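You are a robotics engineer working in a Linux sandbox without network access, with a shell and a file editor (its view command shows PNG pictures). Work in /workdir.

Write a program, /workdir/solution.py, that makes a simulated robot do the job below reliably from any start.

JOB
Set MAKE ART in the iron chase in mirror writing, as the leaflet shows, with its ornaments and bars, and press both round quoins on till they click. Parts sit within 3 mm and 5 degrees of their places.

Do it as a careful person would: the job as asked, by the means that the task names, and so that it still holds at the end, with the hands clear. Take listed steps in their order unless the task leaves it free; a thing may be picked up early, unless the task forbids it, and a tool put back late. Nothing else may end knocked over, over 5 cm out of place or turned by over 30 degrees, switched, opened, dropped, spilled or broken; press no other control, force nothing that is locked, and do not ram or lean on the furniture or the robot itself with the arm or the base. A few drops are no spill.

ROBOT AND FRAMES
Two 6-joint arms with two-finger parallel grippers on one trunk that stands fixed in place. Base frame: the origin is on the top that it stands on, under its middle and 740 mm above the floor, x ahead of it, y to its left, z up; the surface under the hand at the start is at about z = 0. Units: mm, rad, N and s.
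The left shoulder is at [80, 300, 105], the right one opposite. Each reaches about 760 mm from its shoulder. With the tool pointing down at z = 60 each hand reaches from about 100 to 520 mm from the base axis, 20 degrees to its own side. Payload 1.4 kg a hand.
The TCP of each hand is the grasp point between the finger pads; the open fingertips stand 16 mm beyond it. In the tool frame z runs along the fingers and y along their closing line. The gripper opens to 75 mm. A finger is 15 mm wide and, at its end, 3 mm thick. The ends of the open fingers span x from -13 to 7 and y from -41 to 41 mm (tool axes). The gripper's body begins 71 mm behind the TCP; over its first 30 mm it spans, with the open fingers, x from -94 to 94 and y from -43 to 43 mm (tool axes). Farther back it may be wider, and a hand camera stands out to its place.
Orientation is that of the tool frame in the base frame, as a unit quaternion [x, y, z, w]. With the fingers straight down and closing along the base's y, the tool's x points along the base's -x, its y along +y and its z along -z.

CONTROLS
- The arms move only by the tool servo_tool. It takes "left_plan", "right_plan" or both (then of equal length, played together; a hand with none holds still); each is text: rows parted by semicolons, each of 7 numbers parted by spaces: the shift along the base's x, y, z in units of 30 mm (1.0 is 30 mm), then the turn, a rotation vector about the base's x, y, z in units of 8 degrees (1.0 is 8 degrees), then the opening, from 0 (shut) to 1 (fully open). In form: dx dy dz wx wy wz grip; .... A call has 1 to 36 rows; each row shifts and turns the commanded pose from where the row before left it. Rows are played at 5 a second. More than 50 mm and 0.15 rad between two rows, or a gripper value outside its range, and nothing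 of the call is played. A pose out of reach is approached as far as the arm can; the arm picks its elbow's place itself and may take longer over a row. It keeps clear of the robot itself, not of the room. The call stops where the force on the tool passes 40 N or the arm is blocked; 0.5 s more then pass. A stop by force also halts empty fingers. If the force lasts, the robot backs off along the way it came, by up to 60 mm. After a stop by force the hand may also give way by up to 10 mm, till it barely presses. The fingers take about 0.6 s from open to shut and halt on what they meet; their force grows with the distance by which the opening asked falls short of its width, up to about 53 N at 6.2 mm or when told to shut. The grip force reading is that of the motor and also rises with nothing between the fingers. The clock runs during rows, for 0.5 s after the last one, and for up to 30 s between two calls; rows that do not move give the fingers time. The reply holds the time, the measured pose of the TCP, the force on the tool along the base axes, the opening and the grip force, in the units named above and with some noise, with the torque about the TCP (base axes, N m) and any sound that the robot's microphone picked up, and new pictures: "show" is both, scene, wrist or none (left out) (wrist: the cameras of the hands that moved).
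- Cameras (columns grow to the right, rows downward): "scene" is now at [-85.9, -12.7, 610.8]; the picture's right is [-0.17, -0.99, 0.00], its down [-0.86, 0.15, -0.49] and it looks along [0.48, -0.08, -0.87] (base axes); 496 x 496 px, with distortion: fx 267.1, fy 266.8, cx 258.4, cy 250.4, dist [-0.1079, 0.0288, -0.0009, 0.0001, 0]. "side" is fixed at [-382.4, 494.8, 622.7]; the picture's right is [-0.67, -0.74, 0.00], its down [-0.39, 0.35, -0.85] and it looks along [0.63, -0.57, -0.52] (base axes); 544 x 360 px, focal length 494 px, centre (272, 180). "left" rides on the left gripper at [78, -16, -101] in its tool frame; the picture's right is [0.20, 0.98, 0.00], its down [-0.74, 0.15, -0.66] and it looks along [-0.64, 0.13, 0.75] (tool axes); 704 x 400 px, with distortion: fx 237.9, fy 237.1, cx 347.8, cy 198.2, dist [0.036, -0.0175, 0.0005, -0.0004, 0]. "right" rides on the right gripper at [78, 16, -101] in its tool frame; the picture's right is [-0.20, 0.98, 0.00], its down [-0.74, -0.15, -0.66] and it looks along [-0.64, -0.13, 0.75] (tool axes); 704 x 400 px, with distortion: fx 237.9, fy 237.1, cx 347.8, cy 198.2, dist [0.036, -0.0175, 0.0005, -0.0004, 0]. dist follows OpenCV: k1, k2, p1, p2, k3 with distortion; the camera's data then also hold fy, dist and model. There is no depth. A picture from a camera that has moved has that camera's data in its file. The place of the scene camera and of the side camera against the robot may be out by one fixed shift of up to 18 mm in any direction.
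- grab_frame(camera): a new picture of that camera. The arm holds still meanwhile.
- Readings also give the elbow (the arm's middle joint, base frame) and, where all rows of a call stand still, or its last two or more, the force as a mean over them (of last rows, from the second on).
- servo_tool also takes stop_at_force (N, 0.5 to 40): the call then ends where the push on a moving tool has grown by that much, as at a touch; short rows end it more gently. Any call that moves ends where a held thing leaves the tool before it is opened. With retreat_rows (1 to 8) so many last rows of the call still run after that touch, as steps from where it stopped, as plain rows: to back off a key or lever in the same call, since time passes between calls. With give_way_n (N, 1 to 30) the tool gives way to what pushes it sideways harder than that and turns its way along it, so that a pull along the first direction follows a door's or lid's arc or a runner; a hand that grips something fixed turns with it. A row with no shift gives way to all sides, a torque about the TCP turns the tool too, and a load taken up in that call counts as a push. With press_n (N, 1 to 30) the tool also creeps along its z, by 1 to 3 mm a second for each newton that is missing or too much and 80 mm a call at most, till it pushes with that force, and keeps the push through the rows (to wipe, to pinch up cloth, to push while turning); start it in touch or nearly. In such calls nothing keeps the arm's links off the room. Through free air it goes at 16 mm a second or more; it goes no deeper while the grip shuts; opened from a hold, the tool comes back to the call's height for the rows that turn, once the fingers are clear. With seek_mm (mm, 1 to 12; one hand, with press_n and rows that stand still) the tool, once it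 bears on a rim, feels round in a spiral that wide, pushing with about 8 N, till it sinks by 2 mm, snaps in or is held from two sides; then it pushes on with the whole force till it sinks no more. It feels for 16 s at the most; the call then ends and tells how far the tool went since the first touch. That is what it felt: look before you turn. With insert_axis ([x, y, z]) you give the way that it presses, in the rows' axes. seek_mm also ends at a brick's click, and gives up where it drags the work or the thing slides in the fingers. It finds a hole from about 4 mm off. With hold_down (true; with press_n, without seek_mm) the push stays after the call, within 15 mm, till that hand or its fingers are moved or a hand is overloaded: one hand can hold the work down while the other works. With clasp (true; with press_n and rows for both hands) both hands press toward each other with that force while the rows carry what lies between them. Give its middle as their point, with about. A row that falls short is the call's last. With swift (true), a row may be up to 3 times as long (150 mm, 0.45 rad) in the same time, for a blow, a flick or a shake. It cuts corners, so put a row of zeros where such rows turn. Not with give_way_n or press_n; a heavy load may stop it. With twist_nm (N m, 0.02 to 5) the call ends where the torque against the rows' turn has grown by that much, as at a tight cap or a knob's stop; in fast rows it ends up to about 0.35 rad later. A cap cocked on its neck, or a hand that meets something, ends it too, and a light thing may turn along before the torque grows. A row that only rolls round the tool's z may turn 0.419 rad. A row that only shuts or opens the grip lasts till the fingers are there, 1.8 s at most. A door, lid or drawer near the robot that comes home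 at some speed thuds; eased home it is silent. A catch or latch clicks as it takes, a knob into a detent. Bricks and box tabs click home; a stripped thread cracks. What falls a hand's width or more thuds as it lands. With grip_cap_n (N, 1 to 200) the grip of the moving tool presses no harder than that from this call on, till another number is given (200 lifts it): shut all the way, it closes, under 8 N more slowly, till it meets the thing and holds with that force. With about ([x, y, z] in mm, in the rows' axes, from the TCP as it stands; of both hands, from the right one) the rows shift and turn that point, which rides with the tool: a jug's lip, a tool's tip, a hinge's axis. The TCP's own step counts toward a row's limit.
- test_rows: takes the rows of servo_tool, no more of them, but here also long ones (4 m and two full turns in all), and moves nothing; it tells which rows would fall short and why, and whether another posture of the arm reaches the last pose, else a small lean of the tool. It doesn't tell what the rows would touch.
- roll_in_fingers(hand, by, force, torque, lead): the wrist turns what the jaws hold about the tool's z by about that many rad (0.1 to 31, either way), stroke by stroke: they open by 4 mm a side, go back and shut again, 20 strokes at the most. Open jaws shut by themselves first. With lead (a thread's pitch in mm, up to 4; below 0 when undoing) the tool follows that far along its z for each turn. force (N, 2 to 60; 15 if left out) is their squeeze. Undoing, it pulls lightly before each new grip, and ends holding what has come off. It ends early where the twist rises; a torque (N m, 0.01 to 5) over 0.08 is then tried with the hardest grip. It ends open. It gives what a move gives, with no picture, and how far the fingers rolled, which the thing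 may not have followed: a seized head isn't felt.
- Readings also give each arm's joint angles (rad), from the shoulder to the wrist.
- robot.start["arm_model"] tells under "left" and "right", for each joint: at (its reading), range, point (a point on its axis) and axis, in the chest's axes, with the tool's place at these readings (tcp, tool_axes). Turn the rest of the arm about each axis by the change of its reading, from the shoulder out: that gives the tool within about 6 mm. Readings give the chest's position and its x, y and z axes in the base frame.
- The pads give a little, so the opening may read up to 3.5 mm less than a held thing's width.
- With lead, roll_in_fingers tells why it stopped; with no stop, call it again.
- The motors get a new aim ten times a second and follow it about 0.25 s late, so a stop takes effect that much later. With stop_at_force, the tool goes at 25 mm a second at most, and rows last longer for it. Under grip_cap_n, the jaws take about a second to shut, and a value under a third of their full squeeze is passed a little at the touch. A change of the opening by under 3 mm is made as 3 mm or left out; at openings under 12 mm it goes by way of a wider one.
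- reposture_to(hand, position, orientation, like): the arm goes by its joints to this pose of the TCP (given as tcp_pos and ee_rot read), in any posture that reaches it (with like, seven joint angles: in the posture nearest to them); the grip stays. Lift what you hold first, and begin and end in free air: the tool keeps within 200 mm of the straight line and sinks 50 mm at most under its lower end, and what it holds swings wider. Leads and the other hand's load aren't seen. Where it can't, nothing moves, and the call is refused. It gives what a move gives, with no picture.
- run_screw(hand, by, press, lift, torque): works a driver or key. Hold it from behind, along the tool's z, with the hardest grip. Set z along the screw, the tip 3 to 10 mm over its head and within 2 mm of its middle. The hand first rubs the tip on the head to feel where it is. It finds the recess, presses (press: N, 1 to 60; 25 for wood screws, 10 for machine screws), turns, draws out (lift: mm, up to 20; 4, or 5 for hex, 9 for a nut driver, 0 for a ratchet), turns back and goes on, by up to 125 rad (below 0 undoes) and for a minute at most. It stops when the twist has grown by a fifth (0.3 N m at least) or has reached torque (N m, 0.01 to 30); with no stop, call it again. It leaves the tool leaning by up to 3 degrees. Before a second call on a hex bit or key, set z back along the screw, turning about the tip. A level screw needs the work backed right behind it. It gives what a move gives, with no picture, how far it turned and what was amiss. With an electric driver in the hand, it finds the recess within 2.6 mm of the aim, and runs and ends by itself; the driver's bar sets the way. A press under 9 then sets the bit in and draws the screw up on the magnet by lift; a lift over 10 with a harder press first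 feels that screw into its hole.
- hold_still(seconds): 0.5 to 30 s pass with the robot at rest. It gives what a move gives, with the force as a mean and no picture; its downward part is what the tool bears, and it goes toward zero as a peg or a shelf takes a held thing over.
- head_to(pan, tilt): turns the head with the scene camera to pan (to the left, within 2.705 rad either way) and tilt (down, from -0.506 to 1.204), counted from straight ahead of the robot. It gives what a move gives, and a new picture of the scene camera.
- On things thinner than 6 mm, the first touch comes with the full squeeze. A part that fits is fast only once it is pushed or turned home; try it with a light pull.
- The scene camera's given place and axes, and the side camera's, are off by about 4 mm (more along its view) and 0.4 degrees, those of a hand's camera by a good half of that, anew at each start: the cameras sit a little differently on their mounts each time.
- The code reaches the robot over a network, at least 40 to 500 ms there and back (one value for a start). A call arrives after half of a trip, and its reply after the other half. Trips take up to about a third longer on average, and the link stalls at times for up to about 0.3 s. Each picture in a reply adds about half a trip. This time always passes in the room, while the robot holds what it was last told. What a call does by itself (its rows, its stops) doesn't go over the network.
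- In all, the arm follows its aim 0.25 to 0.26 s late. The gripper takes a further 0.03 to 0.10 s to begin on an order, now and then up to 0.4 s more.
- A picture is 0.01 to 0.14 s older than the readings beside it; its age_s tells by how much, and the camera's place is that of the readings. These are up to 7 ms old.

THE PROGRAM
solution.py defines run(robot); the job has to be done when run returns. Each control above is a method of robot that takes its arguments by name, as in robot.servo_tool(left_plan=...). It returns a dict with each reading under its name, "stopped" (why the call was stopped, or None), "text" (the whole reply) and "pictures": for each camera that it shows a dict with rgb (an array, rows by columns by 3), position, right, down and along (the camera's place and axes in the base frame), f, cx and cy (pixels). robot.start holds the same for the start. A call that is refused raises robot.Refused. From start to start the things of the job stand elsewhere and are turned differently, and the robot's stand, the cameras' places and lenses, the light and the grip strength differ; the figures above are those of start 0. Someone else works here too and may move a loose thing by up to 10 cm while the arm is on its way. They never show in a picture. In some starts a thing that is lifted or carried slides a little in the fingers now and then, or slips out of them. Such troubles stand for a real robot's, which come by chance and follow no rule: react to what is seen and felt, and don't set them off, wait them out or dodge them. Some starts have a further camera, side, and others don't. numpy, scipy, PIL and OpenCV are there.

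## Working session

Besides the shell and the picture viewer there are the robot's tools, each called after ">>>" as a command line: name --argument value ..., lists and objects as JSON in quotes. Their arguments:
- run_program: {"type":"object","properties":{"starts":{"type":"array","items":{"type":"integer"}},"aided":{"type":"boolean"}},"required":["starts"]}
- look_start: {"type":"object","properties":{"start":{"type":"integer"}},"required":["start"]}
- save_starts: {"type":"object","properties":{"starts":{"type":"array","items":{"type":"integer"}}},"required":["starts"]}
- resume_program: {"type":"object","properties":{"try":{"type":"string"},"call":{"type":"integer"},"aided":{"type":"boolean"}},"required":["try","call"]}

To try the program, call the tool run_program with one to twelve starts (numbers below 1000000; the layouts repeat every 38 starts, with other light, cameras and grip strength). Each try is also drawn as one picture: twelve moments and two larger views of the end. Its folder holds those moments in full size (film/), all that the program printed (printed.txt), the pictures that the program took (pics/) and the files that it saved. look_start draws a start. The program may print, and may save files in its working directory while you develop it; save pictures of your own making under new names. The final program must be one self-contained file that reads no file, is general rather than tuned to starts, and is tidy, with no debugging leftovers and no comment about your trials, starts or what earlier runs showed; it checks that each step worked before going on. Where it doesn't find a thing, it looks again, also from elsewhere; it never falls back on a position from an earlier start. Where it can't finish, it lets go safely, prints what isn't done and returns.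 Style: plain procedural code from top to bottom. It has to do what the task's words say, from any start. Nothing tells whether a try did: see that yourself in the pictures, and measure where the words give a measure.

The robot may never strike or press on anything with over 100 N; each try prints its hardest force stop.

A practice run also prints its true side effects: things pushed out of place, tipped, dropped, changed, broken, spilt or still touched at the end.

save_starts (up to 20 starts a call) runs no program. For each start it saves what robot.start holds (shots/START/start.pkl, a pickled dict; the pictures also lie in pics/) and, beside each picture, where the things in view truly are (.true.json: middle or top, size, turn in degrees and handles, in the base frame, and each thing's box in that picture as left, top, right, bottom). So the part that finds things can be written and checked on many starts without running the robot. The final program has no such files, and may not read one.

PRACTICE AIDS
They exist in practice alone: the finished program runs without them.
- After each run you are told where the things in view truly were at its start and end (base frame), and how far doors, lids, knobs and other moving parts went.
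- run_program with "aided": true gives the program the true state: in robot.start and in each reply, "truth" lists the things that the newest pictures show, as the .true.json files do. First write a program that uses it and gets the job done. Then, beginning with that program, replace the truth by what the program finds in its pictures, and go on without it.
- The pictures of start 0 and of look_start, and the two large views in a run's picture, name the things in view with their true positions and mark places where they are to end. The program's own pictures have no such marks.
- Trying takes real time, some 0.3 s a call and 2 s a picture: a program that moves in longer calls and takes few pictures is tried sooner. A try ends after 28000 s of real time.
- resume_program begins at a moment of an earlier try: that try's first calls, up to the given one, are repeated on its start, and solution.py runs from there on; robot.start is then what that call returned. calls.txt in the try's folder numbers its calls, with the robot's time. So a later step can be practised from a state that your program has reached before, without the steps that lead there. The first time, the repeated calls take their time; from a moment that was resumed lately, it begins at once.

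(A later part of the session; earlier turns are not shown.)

```bash
cd /workdir; cat src/70_find.py
```

```text
# ---------------------------------------------------------------- finding the chase, the leaflet and the parts

GROUND = np.stack(np.meshgrid(np.arange(-200., 801, 10), np.arange(-850., 851, 10), 0., indexing='ij'), -1)[:, :, 0]
LEAFLET = frame(rot([np.radians(58), 0, 0]))   # the sheet's plane, from the middle of its lower edge
TOUCH = np.ones((3, 3), np.uint8)


def sort_colours(view):
    """Sorts a picture's pixels by their colour against the table's, the bluest of its large bright areas."""
    logs = np.log(cv2.GaussianBlur(view.rgb, (0, 0), .8) + 10)
    some = logs[::4, ::4][view.free[::4, ::4] > 0]
    some = some[some[:, 1] > np.percentile(some[:, 1], 90) - .6]
    order = np.argsort(some[:, 2] - some[:, 0])
    logs -= np.median(some[order[int(.82 * len(order)):int(.96 * len(order))]], 0)
    light, warm, red = logs[..., 0], logs[..., 0] - logs[..., 2], logs[..., 0] - logs[..., 1]
    colours = {'table': (abs(warm) < .11) & (abs(red) < .1) & (light > -.8),
               'iron': (abs(warm - .23) < .12) & (abs(red - .13) < .07) & (light > -.8) & (light < .1),
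               'paper': (abs(warm - .25) < .17) & ((red > .11) | (view.rgb[..., 0] > 240)) & (light > .05),
               'block': (warm > .5) & (red > .35 * warm) & (red < .51 * warm),
               'long bar': (warm > .65) & (red > .52 * warm) & (red < .68 * warm),
               'side bar': warm < -.35,
               'quoin': (warm > .8) & (red > .15 * warm) & (red < .34 * warm),
               'diamond': (warm > .7) & (red > .68 * warm),
               'tree': red < .3 * warm - .2,
               'relief': np.exp(light - np.maximum(0, red - .35)),
               'seen': np.ones_like(light)}
    view.colours = {name: (mask * view.free).astype(np.float32) for name, mask in colours.items()}


def colour_at(view, points, *names):
    """How much of these colours the view shows at points of the base frame, given as rows and columns."""
    if not hasattr(view, 'colours'):
        sort_colours(view)
    uv = pixels(view, apply(inv(view.pose), points))
    return [sample(view.colours[name], uv) for name in names]


def search_flat(score, low, high):
    """The x, y and turn within a range that score best. score takes a stack of poses."""
    random = np.random.default_rng(1)
    tries, spread = random.uniform(low, high, (12000, 3)), np.array([20, 20, .12])
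    for _ in range(8):
        poses = np.tile(np.eye(4), (len(tries), 1, 1))
        poses[:, :3, :3], poses[:, :2, 3] = Rotation.from_euler('z', tries[:, 2:]).as_matrix(), tries[:, :2]
        scores = np.concatenate([score(some) for some in np.array_split(poses, len(poses) // 1000)])
        best = tries[np.argsort(-scores)[:25]]
        tries, spread = np.vstack([best, np.repeat(best, 40, 0) + random.normal(size=(1000, 3)) * spread]), .65 * spread
    return best[0], scores.max()


def shown_share(views, poses, points, name):
    """For each pose, the share of its points that the views show in a colour."""
    placed = np.einsum('pij,nj->pni', poses[:, :3, :3], points) + poses[:, None, :3, 3]
    return np.mean([colour_at(view, placed, name)[0].mean(1) for view in views], 0)


def find_chase(job, views):
    """Finds the chase in the scene camera's pictures, up to a half turn. Tells whether it did."""
    rim = outline(corners(OUTER[0] - 7, OUTER[1] - 7, WALL_TOP), 20)[:, :3]
    around = outline(corners(OUTER[0] + 14, OUTER[1] + 14, 4), 22)[:, :3]
    middle = outline(corners(45, 35, FLOOR), 40)[:, :3]
    place, score = search_flat(
        lambda poses: shown_share(views, poses, rim, 'iron') + shown_share(views, poses, around, 'table')
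        - shown_share(views, poses, np.vstack([rim, middle]), 'table'), (50, -500, 0), (600, 500, np.pi))
    trace('say', job, 'chase found', place, score)  #D
    place[2] = job.belief[CHASE][2] + wrap(place[2] - job.belief[CHASE][2], np.pi)
    job.belief[CHASE], job.chase = place, flat(*place)
    job.doubt[CHASE], job.doubt[:, CHASE] = 0, 0
    job.doubt[CHASE, CHASE] = np.diag(FIRST_DOUBT[CHASE] ** 2)
    return score > .9 and any([see_chase(job, view) for view in views])


def pin_signs(view, chase):
    """How much more the view shows pins where this pose of the chase has them than where a half turn has."""
    signs = []
    for pose in (chase, chase @ flat(0, 0, np.pi)):
        for (x, y), along in zip(PINS, ((0, 1, 0), (1, 0, 0))):
            points = np.array([[(x, y, z) + step * np.array(along) for z in (6, 9, 12, 15, 17)]
                               for step in np.arange(-14, 15, 2)])
            shade, seen = colour_at(view, apply(pose, points), 'relief', 'seen')
            shade = np.log(shade + .05)
            bump = np.abs(shade[4:-4] - (shade[:-8] + shade[8:]) / 2).mean(1)
            signs.append(bump[1:-1].max() if seen.min() > .99 else np.nan)
    return np.nansum(np.subtract(signs[:2], signs[2:]))


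def find_leaflet(job, views):
    """Finds the leaflet, and notes it, the wall behind it and the strip with the tins as things in the way."""
    def sheet(x, y, step):
        return apply(LEAFLET, outline(corners(x, y, 0), step)[:, :3] + (0, 156, 0))

    edge, within, around = sheet(205, 151, 30), sheet(120, 70, 40), sheet(218, 164, 30)
    before = line((-200, -14, 0), (200, -14, 0), 25)[:, :3]
    place, score = search_flat(
        lambda poses: shown_share(views, poses, np.vstack([edge, within]), 'paper')
        - shown_share(views, poses, around, 'paper') - shown_share(views, poses, edge, 'table')
        + .4 * shown_share(views, poses, before, 'table'),
        (200, -600, -2.7), (800, 600, -.45))
    trace('say', job, 'leaflet found', place, score)  #D
    if score < .55:
        return False
    pose = flat(*place)
    job.furniture = [box(pose @ LEAFLET, (-218, -10, -200), (218, 320, 6)),
                     box(pose, (-2000, 205, 0), (2000, 900, 900))]
    job.tins = [box(pose, (-2000, 50, 0), (2000, 185, 58))]
    return True


def block_templates():
    """Each block's face at each turn, on a grid of 1.5 mm: kinds and turns, the face, and its bare wood."""
    grid = np.stack(np.meshgrid(*[np.arange(-19, 20) * 1.5] * 2, indexing='ij'), -1)
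    names, faces, woods = [], [], []
    for kind, glyph in SOFT_GLYPHS.items():
        for yaw in np.arange(48) * np.pi / 24:
            local = grid @ rot([0, 0, yaw])[:2, :2]
            names.append((kind, yaw))
            faces.append((np.abs(local) < np.array(SIZE[kind][:2]) / 2 - .3).all(-1).ravel())
            woods.append(1 - sample(glyph, (local + 30) * 5).ravel())
    return names, np.array(faces, np.float32), np.array(woods, np.float32)


TEMPLATES = block_templates()


def read_block(view, near):
    """The kind, pose and merit of the block that fits best about a point of its underside."""
    names, faces, woods = TEMPLATES
    grid = np.stack(np.meshgrid(*[np.arange(-33, 34) * 1.5] * 2, 22., indexing='ij'), -1)[:, :, 0] + near
    relief, table, seen, red, green = [
        np.lib.stride_tricks.sliding_window_view(image, (39, 39)).reshape(29 * 29, -1)
        for image in colour_at(view, grid, 'relief', 'table', 'seen', 'diamond', 'tree')]
    weights = faces / faces.sum(1, keepdims=True)
    pattern = woods - (weights * woods).sum(1, keepdims=True)
    pattern /= np.sqrt((weights * pattern ** 2).sum(1, keepdims=True))
    spread = np.sqrt(np.maximum(relief ** 2 @ weights.T - (relief @ weights.T) ** 2, .01))
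    merit = relief @ (weights * pattern).T / spread - (table + 3 * (1 - seen)) @ weights.T
    for kind, colour in (('diamond', red), ('tree', green)):
        wanted = np.array([name[0] == kind for name in names])
        shown = np.minimum(colour @ weights.T / .08, 1)
        merit -= .3 * np.abs(shown - wanted)
    at, which = np.unravel_index(merit.argmax(), merit.shape)
    x, y = near[:2] + 1.5 * (np.array(divmod(at, 29)) - 14)
    return names[which][0], flat(x, y, names[which][1], near[2]), merit.max()


def ground_under(view):
    """A grid of 3 mm on the table round a hand's camera, and how aslant the camera sees each of its points."""
    grid = np.stack(np.meshgrid(*[np.arange(-110, 111) * 3.] * 2, 0., indexing='ij'), -1)[:, :, 0]
    return grid + (*view.pose[:2, 3], 0), np.linalg.norm(grid, axis=2) / view.pose[2, 3]


def sightings(view):
    """The kind, rough pose and merit of each quoin, bar and upright block that a hand's camera shows well."""
    grid, slant = ground_under(view)
    steep = slant < 1.6
    wood = cv2.GaussianBlur(colour_at(view, grid + (0, 0, 16), 'block')[0], (0, 0), 4)
    peaks = (wood > .15) & (wood == cv2.dilate(wood, np.ones((9, 9)))) & steep & (cv2.blur(wood, (41, 41)) < .45)
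    found = [read_block(view, near) for near in grid[peaks]]
    for kind in ('long bar', 'side bar', 'quoin'):
        mask = (colour_at(view, grid + (0, 0, .65 * SIZE[kind][2]), kind)[0] > .5).astype(np.uint8)
        count, labels = cv2.connectedComponents(cv2.morphologyEx(mask, cv2.MORPH_CLOSE, TOUCH))
        for blob in (labels == k for k in range(1, count) if steep[labels == k].mean() > .5):
            points, flank = grid[blob], SIZE[kind][2] * slant[blob].mean()
            _, sizes, axes = np.linalg.svd(points[:, :2] - points[:, :2].mean(0), full_matrices=False)
            length, width = np.resize(sizes, 2) * np.sqrt(12 / len(points))
            if -17 < length - SIZE[kind][0] < max(17, 8 + flank) and 8 < width < max(36, 22 + flank):
                found.append((kind, flat(*points[:, :2].mean(0), np.arctan2(*axes[0, ::-1])), .8))
    return sorted((sighting for sighting in found if sighting[2] > .67), key=lambda sighting: -sighting[2])


def new_part(kind, pose):
    """seat is its pose in the chase once it lies there, and place the number of its place in the form."""
    return Record(kind=kind, pose=pose, seat=None, place=None, held=False, relayed=False, flipped=False,
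                  done=False, merit=0., pushes=[])


def loose_parts(job, kind=None):
    return [part for part in job.parts if part.seat is None and not part.held and kind in (None, part.kind)]


def note_ground(job, view):
    job.bare |= colour_at(view, GROUND, 'table')[0] > .9


def table_top(job):
    """Which points of the ground lie on the table."""
    bare = cv2.morphologyEx(job.bare.astype(np.uint8), cv2.MORPH_OPEN, np.ones((5, 5), np.uint8))
    return cv2.fillConvexPoly(np.zeros_like(bare), cv2.convexHull(cv2.findNonZero(bare)), 1) > 0


def likeliest_lie(job, view, kind, near):
    """The block or quoin, whichever way up, that best explains a patch of colour about a point; or None.
    That can only be told from well above."""
    slant, best, found = (.95, 0., None) if kind == 'quoin' else (1.2, 1.08, None)
    if np.linalg.norm(view.pose[:2, 3] - near[:2]) > slant * view.pose[2, 3]:
        return None
    middle, level = np.array([0, 0, SIZE[kind][2] / 2]), level_at(job, view.arm, near)
    colour, third = ('quoin', (0, 0, 0)) if kind == 'quoin' else ('block', (0, np.pi / 2, 0))
    rims = part_balls(kind, np.eye(4))[::2, :3] - middle
    for turn in ((np.pi, 0, 0), (np.pi / 2, 0, 0), third):
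        lie = grounded(kind, rot(turn), (0, 0, level))
        inner, outer = [apply(lie, middle + rims * (1 + by / np.array(SIZE[kind]))) for by in (-5, 7)]
        place, score = search_flat(
            lambda poses: shown_share([view], poses, inner, colour) - .6 * shown_share([view], poses, outer, colour),
            (*near[:2] - 22, 0), (*near[:2] + 22, 2 * np.pi))
        for yaw in np.arange(12 if kind == 'quoin' and abs(lie[2, 2]) < .7 else 1) * np.pi / 6:
            part = new_part(kind, flat(*place) @ flat(0, 0, yaw) @ lie)
            share = see_loose(job, view, part, 3.)
            trace('say', job, 'lie', kind, turn, score, share)  #D
            if share and share + score / 2 > best:
                best, found = share + score / 2, part
    return found


def note_toppled(job, view, kind):
    """Adds a block that a hand's camera shows on its side or upside down: a small patch of wood in full view."""
    grid, slant = ground_under(view)
    grid = grid + (0, 0, 12)
    known = [part_box(part.kind, pose_of(job, part)) for part in job.parts if not part.held] + job.furniture
    unknown = (distances(grid, known) > 4) & ~hidden(view.pose[:3, 3], grid.reshape(-1, 3), known).reshape(slant.shape)
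    wood, seen = colour_at(view, grid, 'block', 'seen')
    patch = cv2.GaussianBlur(wood * unknown, (0, 0), 4)
    peaks = (patch > .25) & (patch == cv2.dilate(patch, np.ones((13, 13)))) & (slant < 1.3)
    for near in grid[peaks & (cv2.blur(patch, (41, 41)) < .23) & (cv2.blur(seen, (19, 19)) > .93)][:4]:
        part = likeliest_lie(job, view, kind, near)
        if part is not None and distances(middle_of(kind, part.pose), known) > 5:
            return job.parts.append(part)


def note_parts(job, view, without=None):
    """Adds the loose parts that a hand's camera shows to those that are known. Those of a kind that has been lost
    may lie any way up."""
    note_ground(job, view)
    for kind, pose, merit in sightings(view):
        known = job.parts
        twins = [part for part in known
                 if not part.held and np.linalg.norm(middle_of(part.kind, pose_of(job, part))[:2] - pose[:2, 3]) < 22]
        # A glyph that is read from above outweighs the guess that a block has toppled there.
        rivals = [part for part in twins if not (toppled(part) and {kind, part.kind} <= set(GLYPHS))]
        settled = any(part is without or part.seat is not None or toppled(part)
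                      or part.merit >= merit and part.kind != kind for part in rivals)
        unlikely = in_chase(job, pose[:3, 3]) and kind not in job.lost_kinds.intersection(lacking(job))
        in_hand = view.arm.load is not None and view.arm.load.kind == kind
        if settled or unlikely or in_hand or hidden(view.pose[:3, 3], pose[None, :3, 3], job.furniture)[0]:
            continue
        job.parts = [other for other in known if not any(other is twin for twin in twins)]
        if kind == 'quoin' and kind in job.lost_kinds:
            seen = likeliest_lie(job, view, kind, pose[:3, 3])
        else:
            guesses = [new_part(kind, pose @ flat(0, 0, turn)) for turn in ((0, np.pi) if kind in GLYPHS else (0,))]
            seen = next((guess for guess in guesses if see_loose(job, view, guess, 4.)), None)
        if seen is None:
            job.parts = known
            continue
        part = next((rival for rival in rivals if rival.kind == kind), seen)
        turn = min(turns_of(kind), key=lambda turn: abs(yaw_of(inv(part.pose) @ seen.pose @ turn)))
        part.pose, part.merit = seen.pose @ turn, max(merit, part.merit)
        job.parts.append(part)
    for kind in job.lost_kinds.intersection(lacking(job), GLYPHS):
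        note_toppled(job, view, kind)


def scene_views(job, pans):
    return [scene_view(job, job.robot.head_to(pan=float(pan), tilt=1.1)) for pan in pans]


def survey(job, found):
    """Takes pictures with the scene camera, in more and more directions, till found(job, views) holds."""
    pan = job.robot.start['head pan, tilt'][0]
    for pans in ((pan,), (pan + .35, pan - .35), (.7, 0, -.7)):
        views = scene_views(job, pans)
        if found(job, views):
            return views
    raise GiveUp('the scene camera does not show the chase or the leaflet')


def find_chase_again(job):
    for arm in job.arms.values():
        park(job, arm)
    survey(job, find_chase)
    job.chase_lost = False


def calibrate(job, hand):
    """Looks at the chase from several sides, which shows the offsets of the arm's joints. Gives the good views."""
    sights = []
    for x, y, height, turn in ((0, 0, 150, 0), (0, 0, 90, 1.1), (0, 0, 90, -1.1), (-60, 0, 70, 0), (0, 60, 120, .5),
                               (0, -60, 70, -.5), (40, 0, 130, 0), (-40, 40, 160, -.8), (-40, -40, 160, .8)):
        view = look_at(job, use(job, hand), job.chase[:3, 3] + (x, y, 0), height=height, turn=turn)
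        if view is not None and see_chase(job, view):
            sights.append((view, job.chase))
        elif view is not None:
            find_chase_again(job)
        if len(sights) == 5:
            break
    return sights


def lacking(job):
    """The kinds of which fewer parts are known than the form needs."""
    kinds = [place[0] for place in PLACES]
    return [kind for kind in SIZE if sum(part.kind == kind for part in job.parts) < kinds.count(kind)]


def search_table(job, turn):
    """Looks for the parts that are lacking: first where the scene camera shows colour, then where it shows nothing.
    turn is the side from which the hands look."""
    for arm in job.arms.values():
        park(job, arm)
    job.bare[:] = False
    interest = np.ones(job.bare.shape, np.float32)
    for view in scene_views(job, (.7, -.7, 0)):
        note_ground(job, view)
        coloured = sum(colour_at(view, GROUND + (0, 0, 12), 'block', 'long bar', 'side bar', 'quoin'))
        behind = hidden(view.pose[:3, 3], GROUND.reshape(-1, 3), job.furniture).reshape(coloured.shape)
        interest = np.maximum(interest, 300 * coloured * ~behind * (cv2.blur(coloured, (11, 11)) < .4))
    nearness = {hand: np.linalg.norm(GROUND[..., :2] - BASE[hand][:2], axis=2) for hand in HANDS}
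    interest *= table_top(job) & (np.minimum(*nearness.values()) < 680) & (GROUND[..., 0] > -50)
    for _ in range(40):
        interest[job.bare & (interest <= 1) | (distances(GROUND + (0, 0, 8), obstacles(job)) < 16)] = 0
        dense = cv2.GaussianBlur(interest, (0, 0), 3.5)
        if not lacking(job) or dense.max() < .12:
            return
        cell = np.unravel_index(np.argmax(dense * (1 + 3 * (nearness[job.hand] < 420))), dense.shape)
        point = GROUND[cell]
        for hand in sorted(HANDS, key=lambda hand: nearness[hand][cell] - 60 * (hand == job.hand)):
            if look_pose(job, job.arms[hand], point, turn=turn) is not None:
                view = look_at(job, use(job, hand), point, turn=turn)
                if view is not None:
                    note_parts(job, view)
                    break
        interest[np.linalg.norm(GROUND - point, axis=2) < 50] = 0
```

```bash
cd /workdir; cat src/60_look.py src/87_quoin.py
```

```text
# ---------------------------------------------------------------- looking, and learning the arms' errors from it
# job.belief holds the offsets of both arms' joints, the error of the scene camera's pose, and x, y and turn of
# the chase; job.doubt is its covariance. Each look at the chase improves both.

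SCENE, CHASE = slice(12, 18), slice(18, 21)
FIRST_DOUBT = np.r_[[.04, .015, .015, .04, .04, .04] * 2, [8, 8, 8, .006, .006, .006], [15, 15, .08]]
SLOP = spread_of(.6, .6, .6, .004, .004, .003)


def camera_pose(view, belief):
    if view.arm is None:
        return frame(rot(belief[SCENE][3:]) @ view.told[:3, :3], view.told[:3, 3] + belief[SCENE][:3])
    return fk(view.arm.hand, view.joints + belief[view.arm.slots]) @ view.arm.mount


def look(job, arm):
    reply = send(job, arm, [], still=1, show='wrist')
    view = view_of(reply['pictures'][arm.hand])
    view.arm, view.joints = arm, arm.q + arm.play
    view.pose = camera_pose(view, job.belief)
    mask_gripper(view, arm.mount, arm.opening + (0 if arm.load is None else 2))
    trace('look', job, arm, view, reply)  #D
    return view


def scene_view(job, reply):
    view = view_of(reply['pictures']['scene'])
    view.arm, view.told = None, view.pose
    view.pose = camera_pose(view, job.belief)
    trace('look', job, None, view, reply)  #D
    return view


def find_mount(job, arm):
    """Measures where the hand's camera sits, from the fingers in its picture."""
    for opening in (75, 55, 65):
        set_opening(job, arm, opening)
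        view = view_of(job.robot.grab_frame(camera=arm.hand)['pictures'][arm.hand])
        edges = finger_edges(arm.opening)
        fit = fit_edges(view, inv(arm.mount), spread_of(2.5, 2, 2.5, .002, .002, .002), lambda pose: edges)
        if fit.share > .7:
            arm.mount = inv(fit.pose)
            return
    raise GiveUp('the %s camera does not show its fingers' % arm.hand)


def belief_slopes(job, view, pose_for):
    """How the pose of a thing, as this camera sees it, changes with the belief."""
    seen = inv(camera_pose(view, job.belief)) @ pose_for(job.belief)
    steps = np.diag(FIRST_DOUBT * 1e-3)
    return np.stack([twist_between(seen, inv(camera_pose(view, job.belief + s)) @ pose_for(job.belief + s)) / s.sum()
                     for s in steps], 1)


def covers_for(job, view, pose, without=None):
    """The parts that may hide a thing at that pose, as boxes in its frame."""
    covers = []
    for part in job.parts:
        if part is not without and (not part.held or view.arm is not None and part is view.arm.load):
            at = view.pose @ inv(view.arm.mount) @ part.in_hand if part.held else pose_of(job, part)
            if np.linalg.norm(at[:2, 3] - pose[:2, 3]) < 200:
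                into, low, high = part_box(part.kind, inv(pose) @ at)
                covers.append((into, low - (.3, .3, 0), high + (.3, .3, 1.5)))
    return covers


def see_chase(job, view):
    """Measures the chase in a picture and learns from it. Tells whether it was there."""
    slopes = belief_slopes(job, view, lambda belief: flat(*belief[CHASE]))
    doubt = slopes @ job.doubt @ slopes.T + SLOP
    guess = flat(*job.belief[CHASE])
    fit = fit_thing(view, 'chase', guess, doubt, covers_for(job, view, job.chase))
    trace('fit', job, view, 'chase', fit, doubt)  #D
    if fit.share < (.55 if view.arm is None else .7) or fit.count < 35:
        return False
    gain = job.doubt @ slopes.T @ np.linalg.inv(doubt)
    job.belief = job.belief + gain @ fit.twist
    job.doubt = job.doubt - gain @ (doubt - fit.doubt) @ gain.T
    seen = inv(view.pose) @ fit.pose
    view.pose = camera_pose(view, job.belief)
    job.chase = view.pose @ seen
    return True


def chase_may_have_moved(job, by):
    job.doubt[CHASE, CHASE] += spread_of(by, by, by / 120)


def keep_chase(job, view):
    """Measures the chase in a picture that has to show it."""
    if not see_chase(job, view):
        chase_may_have_moved(job, 6.)
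        if not see_chase(job, view):
            job.chase_lost = True
            raise Setback('lost sight of the chase')


def reads_right(view, kind, pose):
    """Whether a block's face shows its own glyph the right way up, and no other glyph or turn fits it better."""
    if kind not in GLYPHS:
        return True
    half = SIZE[kind][0] / 2 - 1
    grid = np.stack(np.meshgrid(np.arange(-half, half + .1), np.arange(-20., 21), 22., indexing='ij'), -1)[:, :, 0]
    relief, seen = colour_at(view, apply(pose, grid), 'relief', 'seen')
    shown = seen > .99
    if shown.mean() < .55:
        return True
    likeness = {}
    for other in GLYPHS:
        for quarters in range(4):
            glyph = sample(SOFT_GLYPHS[other], ((grid @ rot([0, 0, quarters * np.pi / 2]))[..., :2] + 30) * 5)
            likeness[other, quarters] = -np.corrcoef(glyph[shown], relief[shown])[0, 1] if glyph[shown].any() else 0
    trace('say', None, 'reads', kind, likeness[kind, 0], max(likeness.values()))  #D
    return likeness[kind, 0] > max(.55, max(likeness.values()) - .02)


def wrong_end(view, kind, pose):
    """Whether the top or underside that the view shows of a block or quoin looks like the opposite one.
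    A block has its glyph on top, and a quoin has its bore below."""
    eye, (x, y, z) = apply(inv(pose), view.pose[:3, 3]), SIZE[kind]
    from_above, steps = eye[2] > 0, np.linspace(-.35, .35, 12)
    face = np.stack(np.meshgrid(x * steps, y * steps, z * from_above), -1)[:, :, 0]
    wood, seen = colour_at(view, apply(pose, face), 'block', 'seen')
    if kind in LENGTHWISE or seen.mean() < .6 or abs(eye[2] - z / 2) - z / 2 < .25 * np.linalg.norm(eye):
        return False
    if kind in GLYPHS:
        trace('say', None, 'wood', wood.sum() / seen.sum())  #D
        return (wood.sum() < .75 * seen.sum()) != from_above
    rings = np.array([circle(0, 0, z * from_above, radius, 16)[:, :3] for radius in (BORE / 2, BORE + 3)])
    inner, outer = np.log(sample(view.rgb, pixels(view, apply(inv(view.pose) @ pose, rings)))[..., 1] + 10)
    trace('say', None, 'bore', np.median(np.abs(inner - outer)))  #D
    return (np.median(np.abs(inner - outer)) > .2) == from_above


def in_chase(job, point):
    return (np.abs(apply(inv(job.chase), point)[:2]) < INNER).all()


def level_at(job, arm, point):
    """How high the chase's floor or the table lies at a point, as this arm reckons. Its reckoning of the table is
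    known from the blocks that it has picked."""
    if in_chase(job, point):
        return job.chase[2, 3] + FLOOR
    known = np.array(arm.levels).reshape(-1, 3)
    weights = 1 / (1.5 + (np.linalg.norm(known[:, :2] - point[:2], axis=1) / 80) ** 2)
    return weights @ known[:, 2] / (weights.sum() + .1)


def see_loose(job, view, part, within):
    """Measures a part that lies loose. Tells how well it fits the picture, from 0 if it wasn't there to 1."""
    guess = at_rest(part.kind, part.pose, level_at(job, view.arm, part.pose[:3, 3]))
    slopes, to_part = belief_slopes(job, view, lambda belief: guess), np.kron(np.eye(2), guess[:3, :3].T)
    covers, fit = covers_for(job, view, guess, part) + chase_boxes(inv(guess) @ job.chase), None
    for upward in (3.5,) if part.kind in GLYPHS else (1.5, 5.):
        if fit is None or fit.share < .8:
            doubt = to_part @ spread_of(within, within, upward, .006, .006, within / 30) @ to_part.T
            other = fit_thing(view, part.kind, guess, slopes @ job.doubt @ slopes.T + doubt, covers,
                              plain=toppled(part))
            trace('fit', job, view, part.kind, other, doubt)  #D
            fit = other if fit is None or other.share > fit.share + .1 else fit
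    if fit.share < .55 or fit.count < 20:
        return 0
    if part.kind in GLYPHS and not toppled(part):
        if not reads_right(view, part.kind, fit.pose):
            return 0
    elif not part.flipped and wrong_end(view, part.kind, fit.pose):
        if abs(guess[2, 2]) > .7:
            return 0
        part.flipped = True
        fit.pose = frame(rot([0, 0, np.pi]) @ fit.pose[:3, :3], apply(fit.pose, (0, 0, SIZE[part.kind][2])))
    part.pose = fit.pose
    return fit.share


def lies_beside(view, kind, pose, covers):
    """How far a bar truly lies to the side of a pose whose edge was fitted to the wrong side of it, or else 0."""
    eye, (length, width, top) = apply(inv(pose), view.pose[:3, 3]), SIZE[kind]
    for side in (-width, width):
        strip = line((-.4 * length, side, top), (.4 * length, side, top), 3)[:, :3]
        floor = eye + (strip - eye) * eye[2] / (eye[2] - top)
        colour, seen = colour_at(view, apply(pose, strip)[None], kind, 'seen')
        shown = (seen[0] > .99) & ~hidden(eye, floor, covers + [part_box(kind, np.eye(4))])
        if shown.sum() > 7 and colour[0, shown].mean() > .6:
            return side
    return 0


def see_seated(job, view, part, within):
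    """Measures a part that lies in the chase, which was measured in the same picture. Tells whether it was there,
    or gives None if too little of it could show."""
    guess = job.chase @ part.seat
    covers = covers_for(job, view, guess, part) + chase_boxes(inv(part.seat))[:4]
    upward = 1.5 if part.kind == 'quoin' else .25
    doubt = spread_of(within, within, upward, .003, .003, 1.2 * within / max(SIZE[part.kind]))
    fit = fit_thing(view, part.kind, guess, doubt, covers)
    trace('fit', job, view, part.kind, fit, doubt)  #D
    if fit.share < .5 or fit.count < 15:
        return None if fit.expected < 30 else False
    if not reads_right(view, part.kind, fit.pose):
        return False
    aside = part.kind in LENGTHWISE and lies_beside(view, part.kind, fit.pose, covers_for(job, view, fit.pose, part))
    if aside: trace('say', job, 'BESIDE', part.kind, aside)  #D
    part.seat = levelled(inv(job.chase) @ fit.pose @ shift(0, aside, 0), FLOOR)
    return not aside


def see_held(view, part):
    """Measures how a part sits between the fingers."""
    hand = view.pose @ inv(view.arm.mount)
    to_part = np.kron(np.eye(2), part.in_hand[:3, :3].T)
    for doubt in (spread_of(1.5, .4, 1.5, .01, .03, .01), spread_of(5, .4, 5, .01, .15, .01)):
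        fit = fit_thing(view, part.kind, hand @ part.in_hand, to_part @ doubt @ to_part.T, held=True,
                        plain=toppled(part))
        trace('fit', None, view, part.kind, fit, doubt)  #D
        if fit.share > .55 and fit.count >= 15:
            part.in_hand = inv(hand) @ fit.pose
            return True
    return False


def look_pose(job, arm, point, height=130., turn=0., ahead=.36):
    """A pose from which the hand's camera sees a point well, or None. turn is counted from straight outward;
    ahead is the angle from the way of the fingers at which the camera has the point."""
    outward = np.arctan2(*(point[:2] - BASE[arm.hand][:2])[::-1])
    options = sorted((2.5 * abs(angle - ahead) + 2 * abs(lean) + abs(other) + abs(up) / 60, angle, lean, other, up)
                     for angle in (ahead, .18, .55) for lean in (0, .2, .4, .6, -.25, -.5) for up in (0, 50, -35, 100)
                     for other in (0, -.5, .5, -1, 1, -1.5, 1.5))
    poses = []
    for _, angle, lean, other, up in options:
        pose = tool((0, 0, max(height + up, 60)), 0, lean)
        eye = apply(pose, MOUNT[arm.hand][1])
        back = eye[0] + eye[2] * np.tan(lean + angle)
        poses.append(flat(*point[:2], outward + turn + other) @ shift(-back, 0, 0) @ pose)
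    balls, boxes = hand_balls(arm.hand, 75), obstacles(job, arm, point) + job.tins
    for pose, fits in zip(poses, reachable(job, arm, poses, .06) & (wrist_room(job, arm.hand, poses) > 20)):
        if fits and clearance([pose], balls, boxes) > 15 and clearance([pose], balls, job.furniture) > 26:
            return pose
    return None


def look_at(job, arm, point, **how):
    """Takes the hand to where it sees a point, and looks. Gives None if it can't get there."""
    rise(job, arm)
    pose = look_pose(job, arm, point, **how)
    return look(job, arm) if pose is not None and travel(job, arm, pose) else None


# ---------------------------------------------------------------- locking the form

# Where a quoin is aimed, try by try: toward its bar and along it.
AIMS = ((0, 0), (0, 0), (-.9, 0), (.9, 0), (0, 1.3), (0, -1.3), (0, 0), (-1.6, 0), (1.4, 0), (-1, 1.8), (-1, -1.8),
        (0, 0))
ENTRY = PIN_TOP - FLOOR   # how high over its seat a quoin meets the pin


def line_up(job, arm, over):
    """Holds a quoin so that a turn of the shoulder alone takes it to a pose in the chase."""
    settle(job, arm, above(arm, aim_at(job, arm, over), 9), 3., 3.)
    for _ in range(4):
        slacken(job, arm)
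        goal = aim_at(job, arm, over)
        for turns in range(4):
            here = true_joints(job, arm)
            if turns == 3 or np.abs(fine_joints(arm.hand, here, goal) - here)[WRIST[:2]].max() < .003:
                break
            creep(job, arm, goal, WRIST, ease_off=False)
        if turns == 0:
            break
    return goal


def sight_error(job, arm, spot):
    """How far off the camera sees the held quoin, along the chase's axes. It judges the quoin's direction better than
    its distance, so the quoin is rested lightly on a spot of the wall, where its true height is known."""
    part = arm.load
    goal = job.chase @ spot @ inv(part.in_hand)
    room = room_on_way_down(raised(goal, 3), balls_of(arm), obstacles(job, arm, goal[:3, 3]))
    if room < 2 or strain(job, arm, [goal])[0] == np.inf or not can_work_at(job, arm, goal):
        return np.zeros(3)
    go_over(job, arm, goal)
    goal = line_up(job, arm, spot)
    creep(job, arm, raised(goal, -7), SHOULDER)
    aim_at(job, arm, spot)
    hand = inv(job.chase) @ tool_pose(job, arm)
    height = apply(hand @ part.in_hand, circle(0, 0, 0, 8, 16)[:, :3])[:, 2].min() - WALL_TOP
    ray = hand[:3, :3] @ (arm.mount - part.in_hand)[:3, 3]
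    trace('say', job, 'gauge', height, (hand @ part.in_hand - spot)[:3, 3], ray * height / ray[2])  #D
    return ray / ray[2] * np.clip(height, -3.5, 2)


def press_held(job, arm, seat):
    """Presses the held quoin down harder and harder while it is seen to be on its pin.
    Tells whether it is, and where it lies from its seat along the chase's axes."""
    for force, height in ((8, ENTRY - 2), (26, ENTRY - 4.5), (33, ENTRY - 4.5)):
        off = held_off(job, arm, seat)
        trace('say', job, 'quoin', force, off)  #D
        if not job.clicked and (off[2] > height or np.linalg.norm(off[:2]) > 4):
            return False, off
        if not job.clicked:
            bear(job, arm, arm.load.in_hand[:3, 3], (0, 0, -force))
        if job.clicked:
            break
    return True, off


def set_quoin(job, arm, seat):
    """Lowers a quoin, now here and now there, till it goes onto its pin, and presses it on."""
    part, job.clicked, drift = arm.load, False, np.zeros(2)
    bar, to_bar = ('side bar', np.eye(2)) if seat[0, 3] < -50 else ('long bar', np.eye(2)[::-1])
    seems = shift(*sight_error(job, arm, shift(*(-20 * to_bar[0]), WALL_TOP - FLOOR) @ seat)) @ seat
    go_over(job, arm, job.chase @ seat @ inv(part.in_hand))
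    for aim in AIMS @ to_bar:
        trace('say', job, 'peck', aim, drift)  #D
        goal = line_up(job, arm, shift(*(aim - drift), ENTRY) @ seems)
        creep(job, arm, raised(goal, -3), SHOULDER)
        if held_off(job, arm, seems)[2] < ENTRY + 2:   # else it rests on the bar, which a harder push would roll over
            creep(job, arm, raised(goal, -ENTRY - 3), SHOULDER)
        on_pin, off = press_held(job, arm, seems)
        if on_pin:
            let_go(job, arm, part.width + 10)
            part.seat, part.done = seat, job.clicked
            return
        if np.linalg.norm(off[:2] - aim) < 3.5:
            drift = np.clip(drift + .5 * (off[:2] - aim), -2, 2)
        creep(job, arm, raised(goal, 10), SHOULDER)
    push_anew(job, bar)
    arm.troubles.append(ik(arm.hand, goal))
    raise Setback('the quoin does not go onto its pin')


def press_quoin(job, part):
    """Presses with the shut fingers on top of a quoin that hasn't clicked yet."""
    measure(job, part)
    if np.linalg.norm(offset_of(part)[0]) > 4:
        unseat(job, part)
    job.clicked, part.seat = False, seat_of(part.place)
    top = apply(job.chase @ part.seat, (0, 0, SIZE['quoin'][2]))
    ways = [(3 * lean ** 2 + .1 * (arm.hand != job.hand) + strain(job, arm, [pose])[0], arm, pose)
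            for arm in job.arms.values() for lean in (0, .2, .4, -.2) for yaw in np.arange(12) * np.pi / 6
            for pose in [tool(top, yaw, lean) @ shift(-2, 0, -16)]]
    for _, arm, pose in sorted(ways, key=lambda way: way[0])[:20]:
        rise(job, use(job, arm.hand))
        arm.asked = 0.
        if can_work_at(job, arm, pose, 45):
            break
    over = inv(job.chase) @ pose
    arm.troubles.append(ik(arm.hand, pose))
    go_over(job, arm, pose, 20)
    keep_chase(job, look(job, arm))
    settle(job, arm, above(arm, job.chase @ over, 12), 1.5)
    creep(job, arm, job.chase @ raised(over, -4))
    for force in (33, 45):
        if not job.clicked:
            bear(job, arm, (2, 0, 16), (0, 0, -force))
    rise(job, arm)
    part.done = job.clicked
    if not part.done:
        raise Setback('the quoin does not click')
```

```bash
cd /workdir; cat dev/hooks.py dev/main.py; wc -l runs/058_start2048/calls.txt; head -5 runs/058_start2048/calls.txt | cut -c1-300; ls runs/058_start2048/pics | sed -n '1,6p;200,215p'; ls runs/058_start2048/film
```

```text
import pickle, time
np.set_printoptions(suppress=True, linewidth=220, precision=2)
DEV = Record(truths=[], data=[], log=open('trace.txt', 'w'), calls=0, pics=0, views=[], last=None, truth=None, t0=time.time(), t=0)
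def say(*a):
    print('[%d %.0fs]' % (DEV.calls, DEV.t), *[round(x, 2) if isinstance(x, float) else x for x in a], file=DEV.log); DEV.log.flush()
class Spy:
    def __init__(self, robot): self.r = robot; self.start = robot.start; self.Refused = robot.Refused
    def __getattr__(self, name):
        def call(**k):
            reply = getattr(self.r, name)(**k); DEV.calls += 1; DEV.t = reply.get('t', DEV.t); DEV.last = reply
            DEV.pics += len(reply.get('pictures') or {})
            if reply.get('truth'): DEV.truth = reply['truth']; DEV.truths.append((DEV.calls, DEV.pics, reply['truth']))
            extra = [l for l in reply['text'].split('\n') if not l.startswith(('t:', 'taken', 'stops so far', 'left_', 'right_', 'chest', 'head pan', 'left joints allow', 'right joints allow'))]
            if extra: say('TEXT', name, extra)
            return reply
        return call
def trace(what, job, *a):
    if what == 'send':
        arm, r = a; h = arm.hand
        DEV.data.append((h, arm.q, arm.aim, r.get(h + '_mean force'), r[h + '_wrist_force'], r[h + '_ft_torque'], DEV.calls))
        say('  send', h, tool_pose(job, arm)[:3, 3], 'lag', (1e3 * (arm.aim - arm.q)).round(0), 'F', r.get(h + '_mean force'), 'open', r[h + '_opening'], r[h + '_grip_force'])
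    elif what == 'settle': say(' settle', *a[1:])
    elif what == 'travel': say(' travel', a[0].hand, a[1], a[2], len(a[3]))
    elif what == 'look':
        a[1].call = DEV.pics; say(' look #%d' % DEV.pics, a[0].hand if a[0] else 'scene')
    elif what == 'fit':
        view, kind, fit, doubt = a
        say(' fit', kind, 'share', fit.share, fit.count, 'd', fit.twist * [1, 1, 1, 1e3, 1e3, 1e3], 'sd', np.sqrt(np.diag(fit.doubt)) * [1, 1, 1, 1e3, 1e3, 1e3], 'at', fit.pose[:3, 3], np.degrees(yaw_of(fit.pose)))
        DEV.views.append(dict(call=view.call, kind=kind, K=view.K, dist=view.dist, cam=view.pose, pose=fit.pose, share=fit.share, hand=view.arm.hand if view.arm else 'scene'))
    elif what == 'state':
        pickle.dump({k: v for k, v in vars(job).items() if k != 'robot'}, open('state_%04d.pkl' % DEV.calls, 'wb')); say('STATE', *a)
        pickle.dump(DEV.truths, open('truths.pkl', 'wb'))
        pickle.dump(DEV.views, open('views.pkl', 'wb')); open('npics.txt', 'w').write(str(DEV.pics)); pickle.dump(DEV.data, open('data.pkl', 'wb'))
    elif what == 'end':
        if DEV.truth: judge(job)
        open('npics.txt', 'w').write(str(DEV.pics)); pickle.dump(DEV.truths, open('truths.pkl', 'wb'))
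    else: say(*a)
def judge(job):
    T = job.robot.head_to(pan=0., tilt=1.1)['truth']
    C = next((true_pose(t) for t in T if t['name'] == 'iron chase'), None)
    if C is None: return say('JUDGE no chase')
    C = flat(*C[:2, 3], yaw_of(C) + np.pi * (abs(wrap(yaw_of(C) - yaw_of(job.chase))) > 1.5))
    worst, out = 0, []
    for k, place in enumerate(PLACES):
        c = [(np.linalg.norm((inv(C) @ true_pose(t))[:2, 3] - place[1:3]), i) for i, t in enumerate(T) if NAMES.get(t['name']) == place[0]]
        if not c: out.append(place[0] + ' unseen'); continue
        d, i = min(c); t = T[i]; P = inv(C) @ true_pose(t)
        yaw = 0 if place[0] == 'quoin' else np.degrees(wrap(yaw_of(P) - place[3], np.pi if place[0] in HALF_TURN_ALIKE else 2 * np.pi))
        worst = max(worst, d)
        if d > 2.3 or abs(yaw) > 3 or t['tilt'] or t['foot_top_z'][0] != 5: out.append('%s %s yaw %.0f tilt %s z %s' % (place[0], P[:2, 3] - place[1:3], yaw, t['tilt'], t['foot_top_z']))
    say('JUDGE worst', worst, out)
NAMES = {'letter %s block' % k.lower(): k for k in 'MAKERT'}
NAMES.update({'diamond ornament block': 'diamond', 'tree ornament block': 'tree', 'long spacing bar': 'long bar', 'side bar': 'side bar', 'round quoin': 'quoin'})
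def true_pose(t): return flat(t['centre'][0], t['centre'][1], np.radians(t['yaw']))
def load_job(robot, path, more=0):
    job = new_job(robot); vars(job).update(pickle.load(open(path, 'rb'))); DEV.calls = int(path[-8:-4]) + more
    return job
RESUME = None
def resumed(job):
    return load_job(job.robot, RESUME) if RESUME else job
1271 runs/058_start2048/calls.txt
1 0.6 s test_rows
2 0.7 s test_rows
3 4.1 s servo_tool
4 5.5 s servo_tool
5 5.7 s grab_frame
000_left.json
000_left.png
000_right.json
000_right.png
000_scene.json
000_scene.png
1170_left.png
1173_left.json
1173_left.png
1176_left.json
1176_left.png
1178_left.json
1178_left.png
1180_left.json
1180_left.png
1183_left.json
1183_left.png
1186_left.json
1186_left.png
1188_left.json
1188_left.png
118_left.json
00_0s.png
01_77s.png
02_126s.png
03_262s.png
04_405s.png
05_698s.png
06_862s.png
07_1182s.png
08_1404s.png
09_1919s.png
10_2240s.png
11_2517s.png
```

View /workdir/runs/058_start2048/film.png

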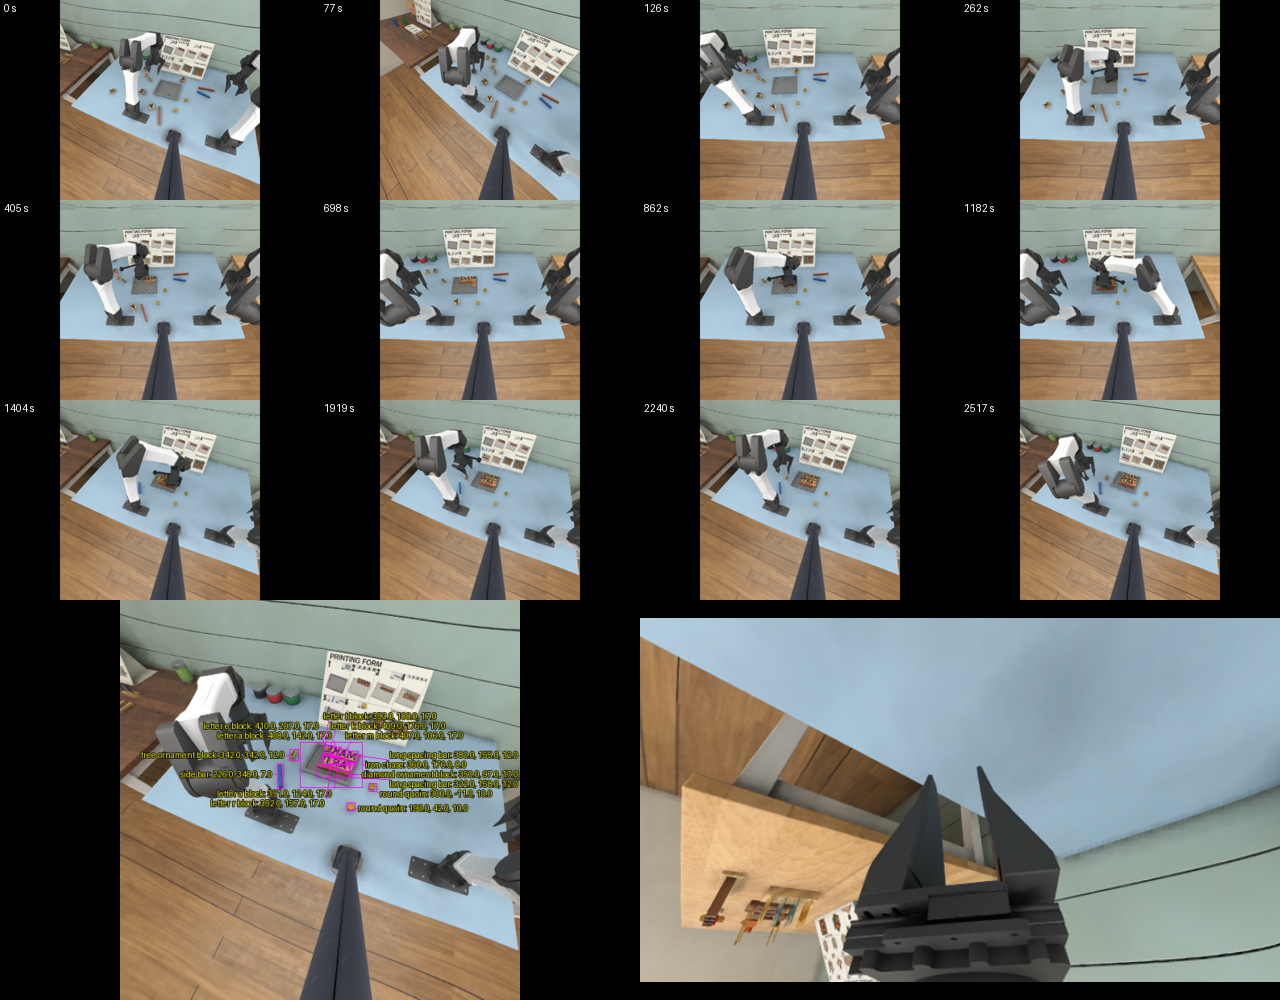

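```bash
cd /workdir; python3 - <<'E'
import os,re
d='runs/058_start2048/'
t={int(l.split()[0]):l.split()[1] for l in open(d+'calls.txt')}
L=sorted((int(f.split('_')[0]),f) for f in os.listdir(d+'pics') if f.endswith('png'))
print(len(L)); print(' '.join('%s@%s'%(f[:-4],t.get(n)) for n,f in L if n>650))
E
```

```text
334
654_right@1175.7 661_right@1186.5 666_right@1192.8 668_right@1200.2 670_right@1203.9 678_right@1218.1 688_right@1240.3 691_right@1247.0 693_right@1249.6 695_right@1251.8 697_right@1257.4 700_right@1259.3 706_right@1271.1 708_right@1275.1 710_right@1281.0 715_right@1288.9 720_right@1298.5 727_left@1310.2 737_left@1328.1 739_left@1328.5 750_left@1341.6 760_right@1352.9 766_right@1360.8 768_right@1366.5 783_left@1397.0 793_left@1415.4 795_left@1419.4 799_scene@1424.7 803_left@1433.1 819_left@1460.1 824_left@1470.3 826_left@1474.5 828_left@1477.4 830_left@1480.1 832_left@1484.0 834_left@1488.7 836_left@1492.3 844_left@1506.4 847_left@1511.8 855_left@1524.6 857_left@1529.3 866_left@1555.1 868_left@1559.5 876_left@1574.6 878_left@1578.5 886_left@1598.4 890_left@1607.8 898_left@1621.5 900_left@1623.8 908_left@1639.7 910_left@1642.6 913_left@1648.2 915_left@1653.0 917_left@1656.4 920_left@1660.8 922_left@1663.3 924_left@1665.7 934_left@1688.2 943_left@1708.8 946_left@1719.2 948_left@1723.2 950_left@1728.2 952_left@1733.2 954_left@1739.0 956_left@1741.6 958_left@1746.5 960_left@1752.2 969_left@1774.9 972_left@1781.6 981_left@1802.3 983_left@1808.6 985_left@1815.7 987_left@1820.6 991_left@1828.2 993_left@1833.0 995_left@1838.9 998_left@1845.3 1001_left@1854.3 1003_left@1859.0 1005_left@1863.1 1007_left@1868.1 1010_left@1874.8 1012_left@1879.6 1015_left@1886.3 1018_left@1894.5 1021_left@1901.7 1023_left@1908.9 1025_left@1913.9 1027_left@1918.9 1030_left@1925.5 1032_left@1928.1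 1034_left@1932.9 1037_left@1941.1 1040_left@1948.2 1042_left@1955.2 1044_left@1960.1 1046_left@1965.1 1049_left@1971.7 1052_left@1978.3 1054_left@1983.9 1057_left@1988.2 1060_left@1998.4 1062_left@2002.4 1064_left@2007.4 1066_left@2012.4 1069_left@2019.0 1071_left@2024.9 1073_left@2030.5 1076_left@2034.8 1079_left@2045.0 1081_left@2049.0 1083_left@2054.0 1085_left@2059.0 1088_left@2065.6 1090_left@2071.4 1093_left@2077.8 1096_left@2086.8 1099_left@2094.6 1101_left@2099.6 1103_left@2104.6 1105_left@2107.1 1108_left@2113.7 1110_left@2118.7 1112_left@2124.3 1115_left@2133.2 1118_left@2141.2 1120_left@2146.2 1122_left@2151.2 1124_left@2153.7 1127_left@2160.6 1129_left@2165.5 1131_left@2171.1 1134_left@2180.1 1138_left@2189.0 1140_left@2194.0 1142_left@2199.0 1144_left@2204.8 1147_left@2211.4 1149_left@2217.1 1151_left@2220.5 1154_left@2227.6 1157_left@2235.7 1159_left@2240.7 1161_left@2245.7 1163_left@2251.5 1166_left@2258.1 1168_left@2263.8 1170_left@2267.3 1173_left@2274.4 1176_left@2282.4 1178_left@2287.4 1180_left@2292.4 1183_left@2299.0 1186_left@2305.7 1188_left@2311.3 1190_left@2314.7 1193_left@2324.9 1196_left@2333.1 1198_left@2338.1 1200_left@2340.7 1202_left@2345.5 1205_left@2352.2 1207_left@2357.8 1209_left@2361.3 1212_left@2371.4 1215_left@2379.7 1217_left@2384.7 1219_left@2387.2 1221_left@2392.1 1224_left@2398.7 1227_left@2407.2 1229_left@2413.5 1232_left@2421.6 1235_left@2427.4 1237_left@2432.4 1239_left@2438.3 1241_left@2440.9 1244_left@2450.7 1246_left@2454.2 1248_left@2460.6 1251_left@2468.7 1254_left@2474.6 1256_left@2479.6 1258_left@2485.4 1260_left@2488.1 1263_left@2497.8 1265_left@2501.4 1267_left@2507.8 1270_left@2511.6 1273_left@None 1275_left@None 1278_left@None 1280_left@None 1283_left@None 1285_left@None 1287_left@None 1290_left@None 1293_left@None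 1295_left@None 1297_left@None 1299_left@None 1302_left@None 1304_left@None 1306_left@None 1309_left@None 1312_left@None 1314_left@None 1316_left@None 1318_left@None 1321_left@None 1323_left@None 1325_left@None 1329_left@None 1332_left@None 1334_left@None 1336_left@None 1338_left@None
```

```bash
cd /workdir; cat > dev/sheet2.py <<'E'
import sys,os,cv2,numpy as np
d=sys.argv[1]; a,b=int(sys.argv[2]),int(sys.argv[3]); out=sys.argv[4]
L=sorted((int(f.split('_')[0]),f) for f in os.listdir(d+'/pics') if f.endswith('png'))
L=[f for n,f in L if a<=n<=b]
ims=[]
for f in L:
    im=cv2.resize(cv2.imread(d+'/pics/'+f),(480,273),interpolation=cv2.INTER_AREA); cv2.putText(im,f[:-4],(4,16),0,.55,(0,255,255),2); ims.append(im)
while len(ims)%4: ims.append(ims[0]*0)
cv2.imwrite(out,np.vstack([np.hstack(ims[i:i+4]) for i in range(0,len(ims),4)]))
E
python3 dev/sheet2.py runs/058_start2048 737 836 v/s1.png; python3 dev/sheet2.py runs/058_start2048 844 952 v/s2.png
```

```text
(no output)
```

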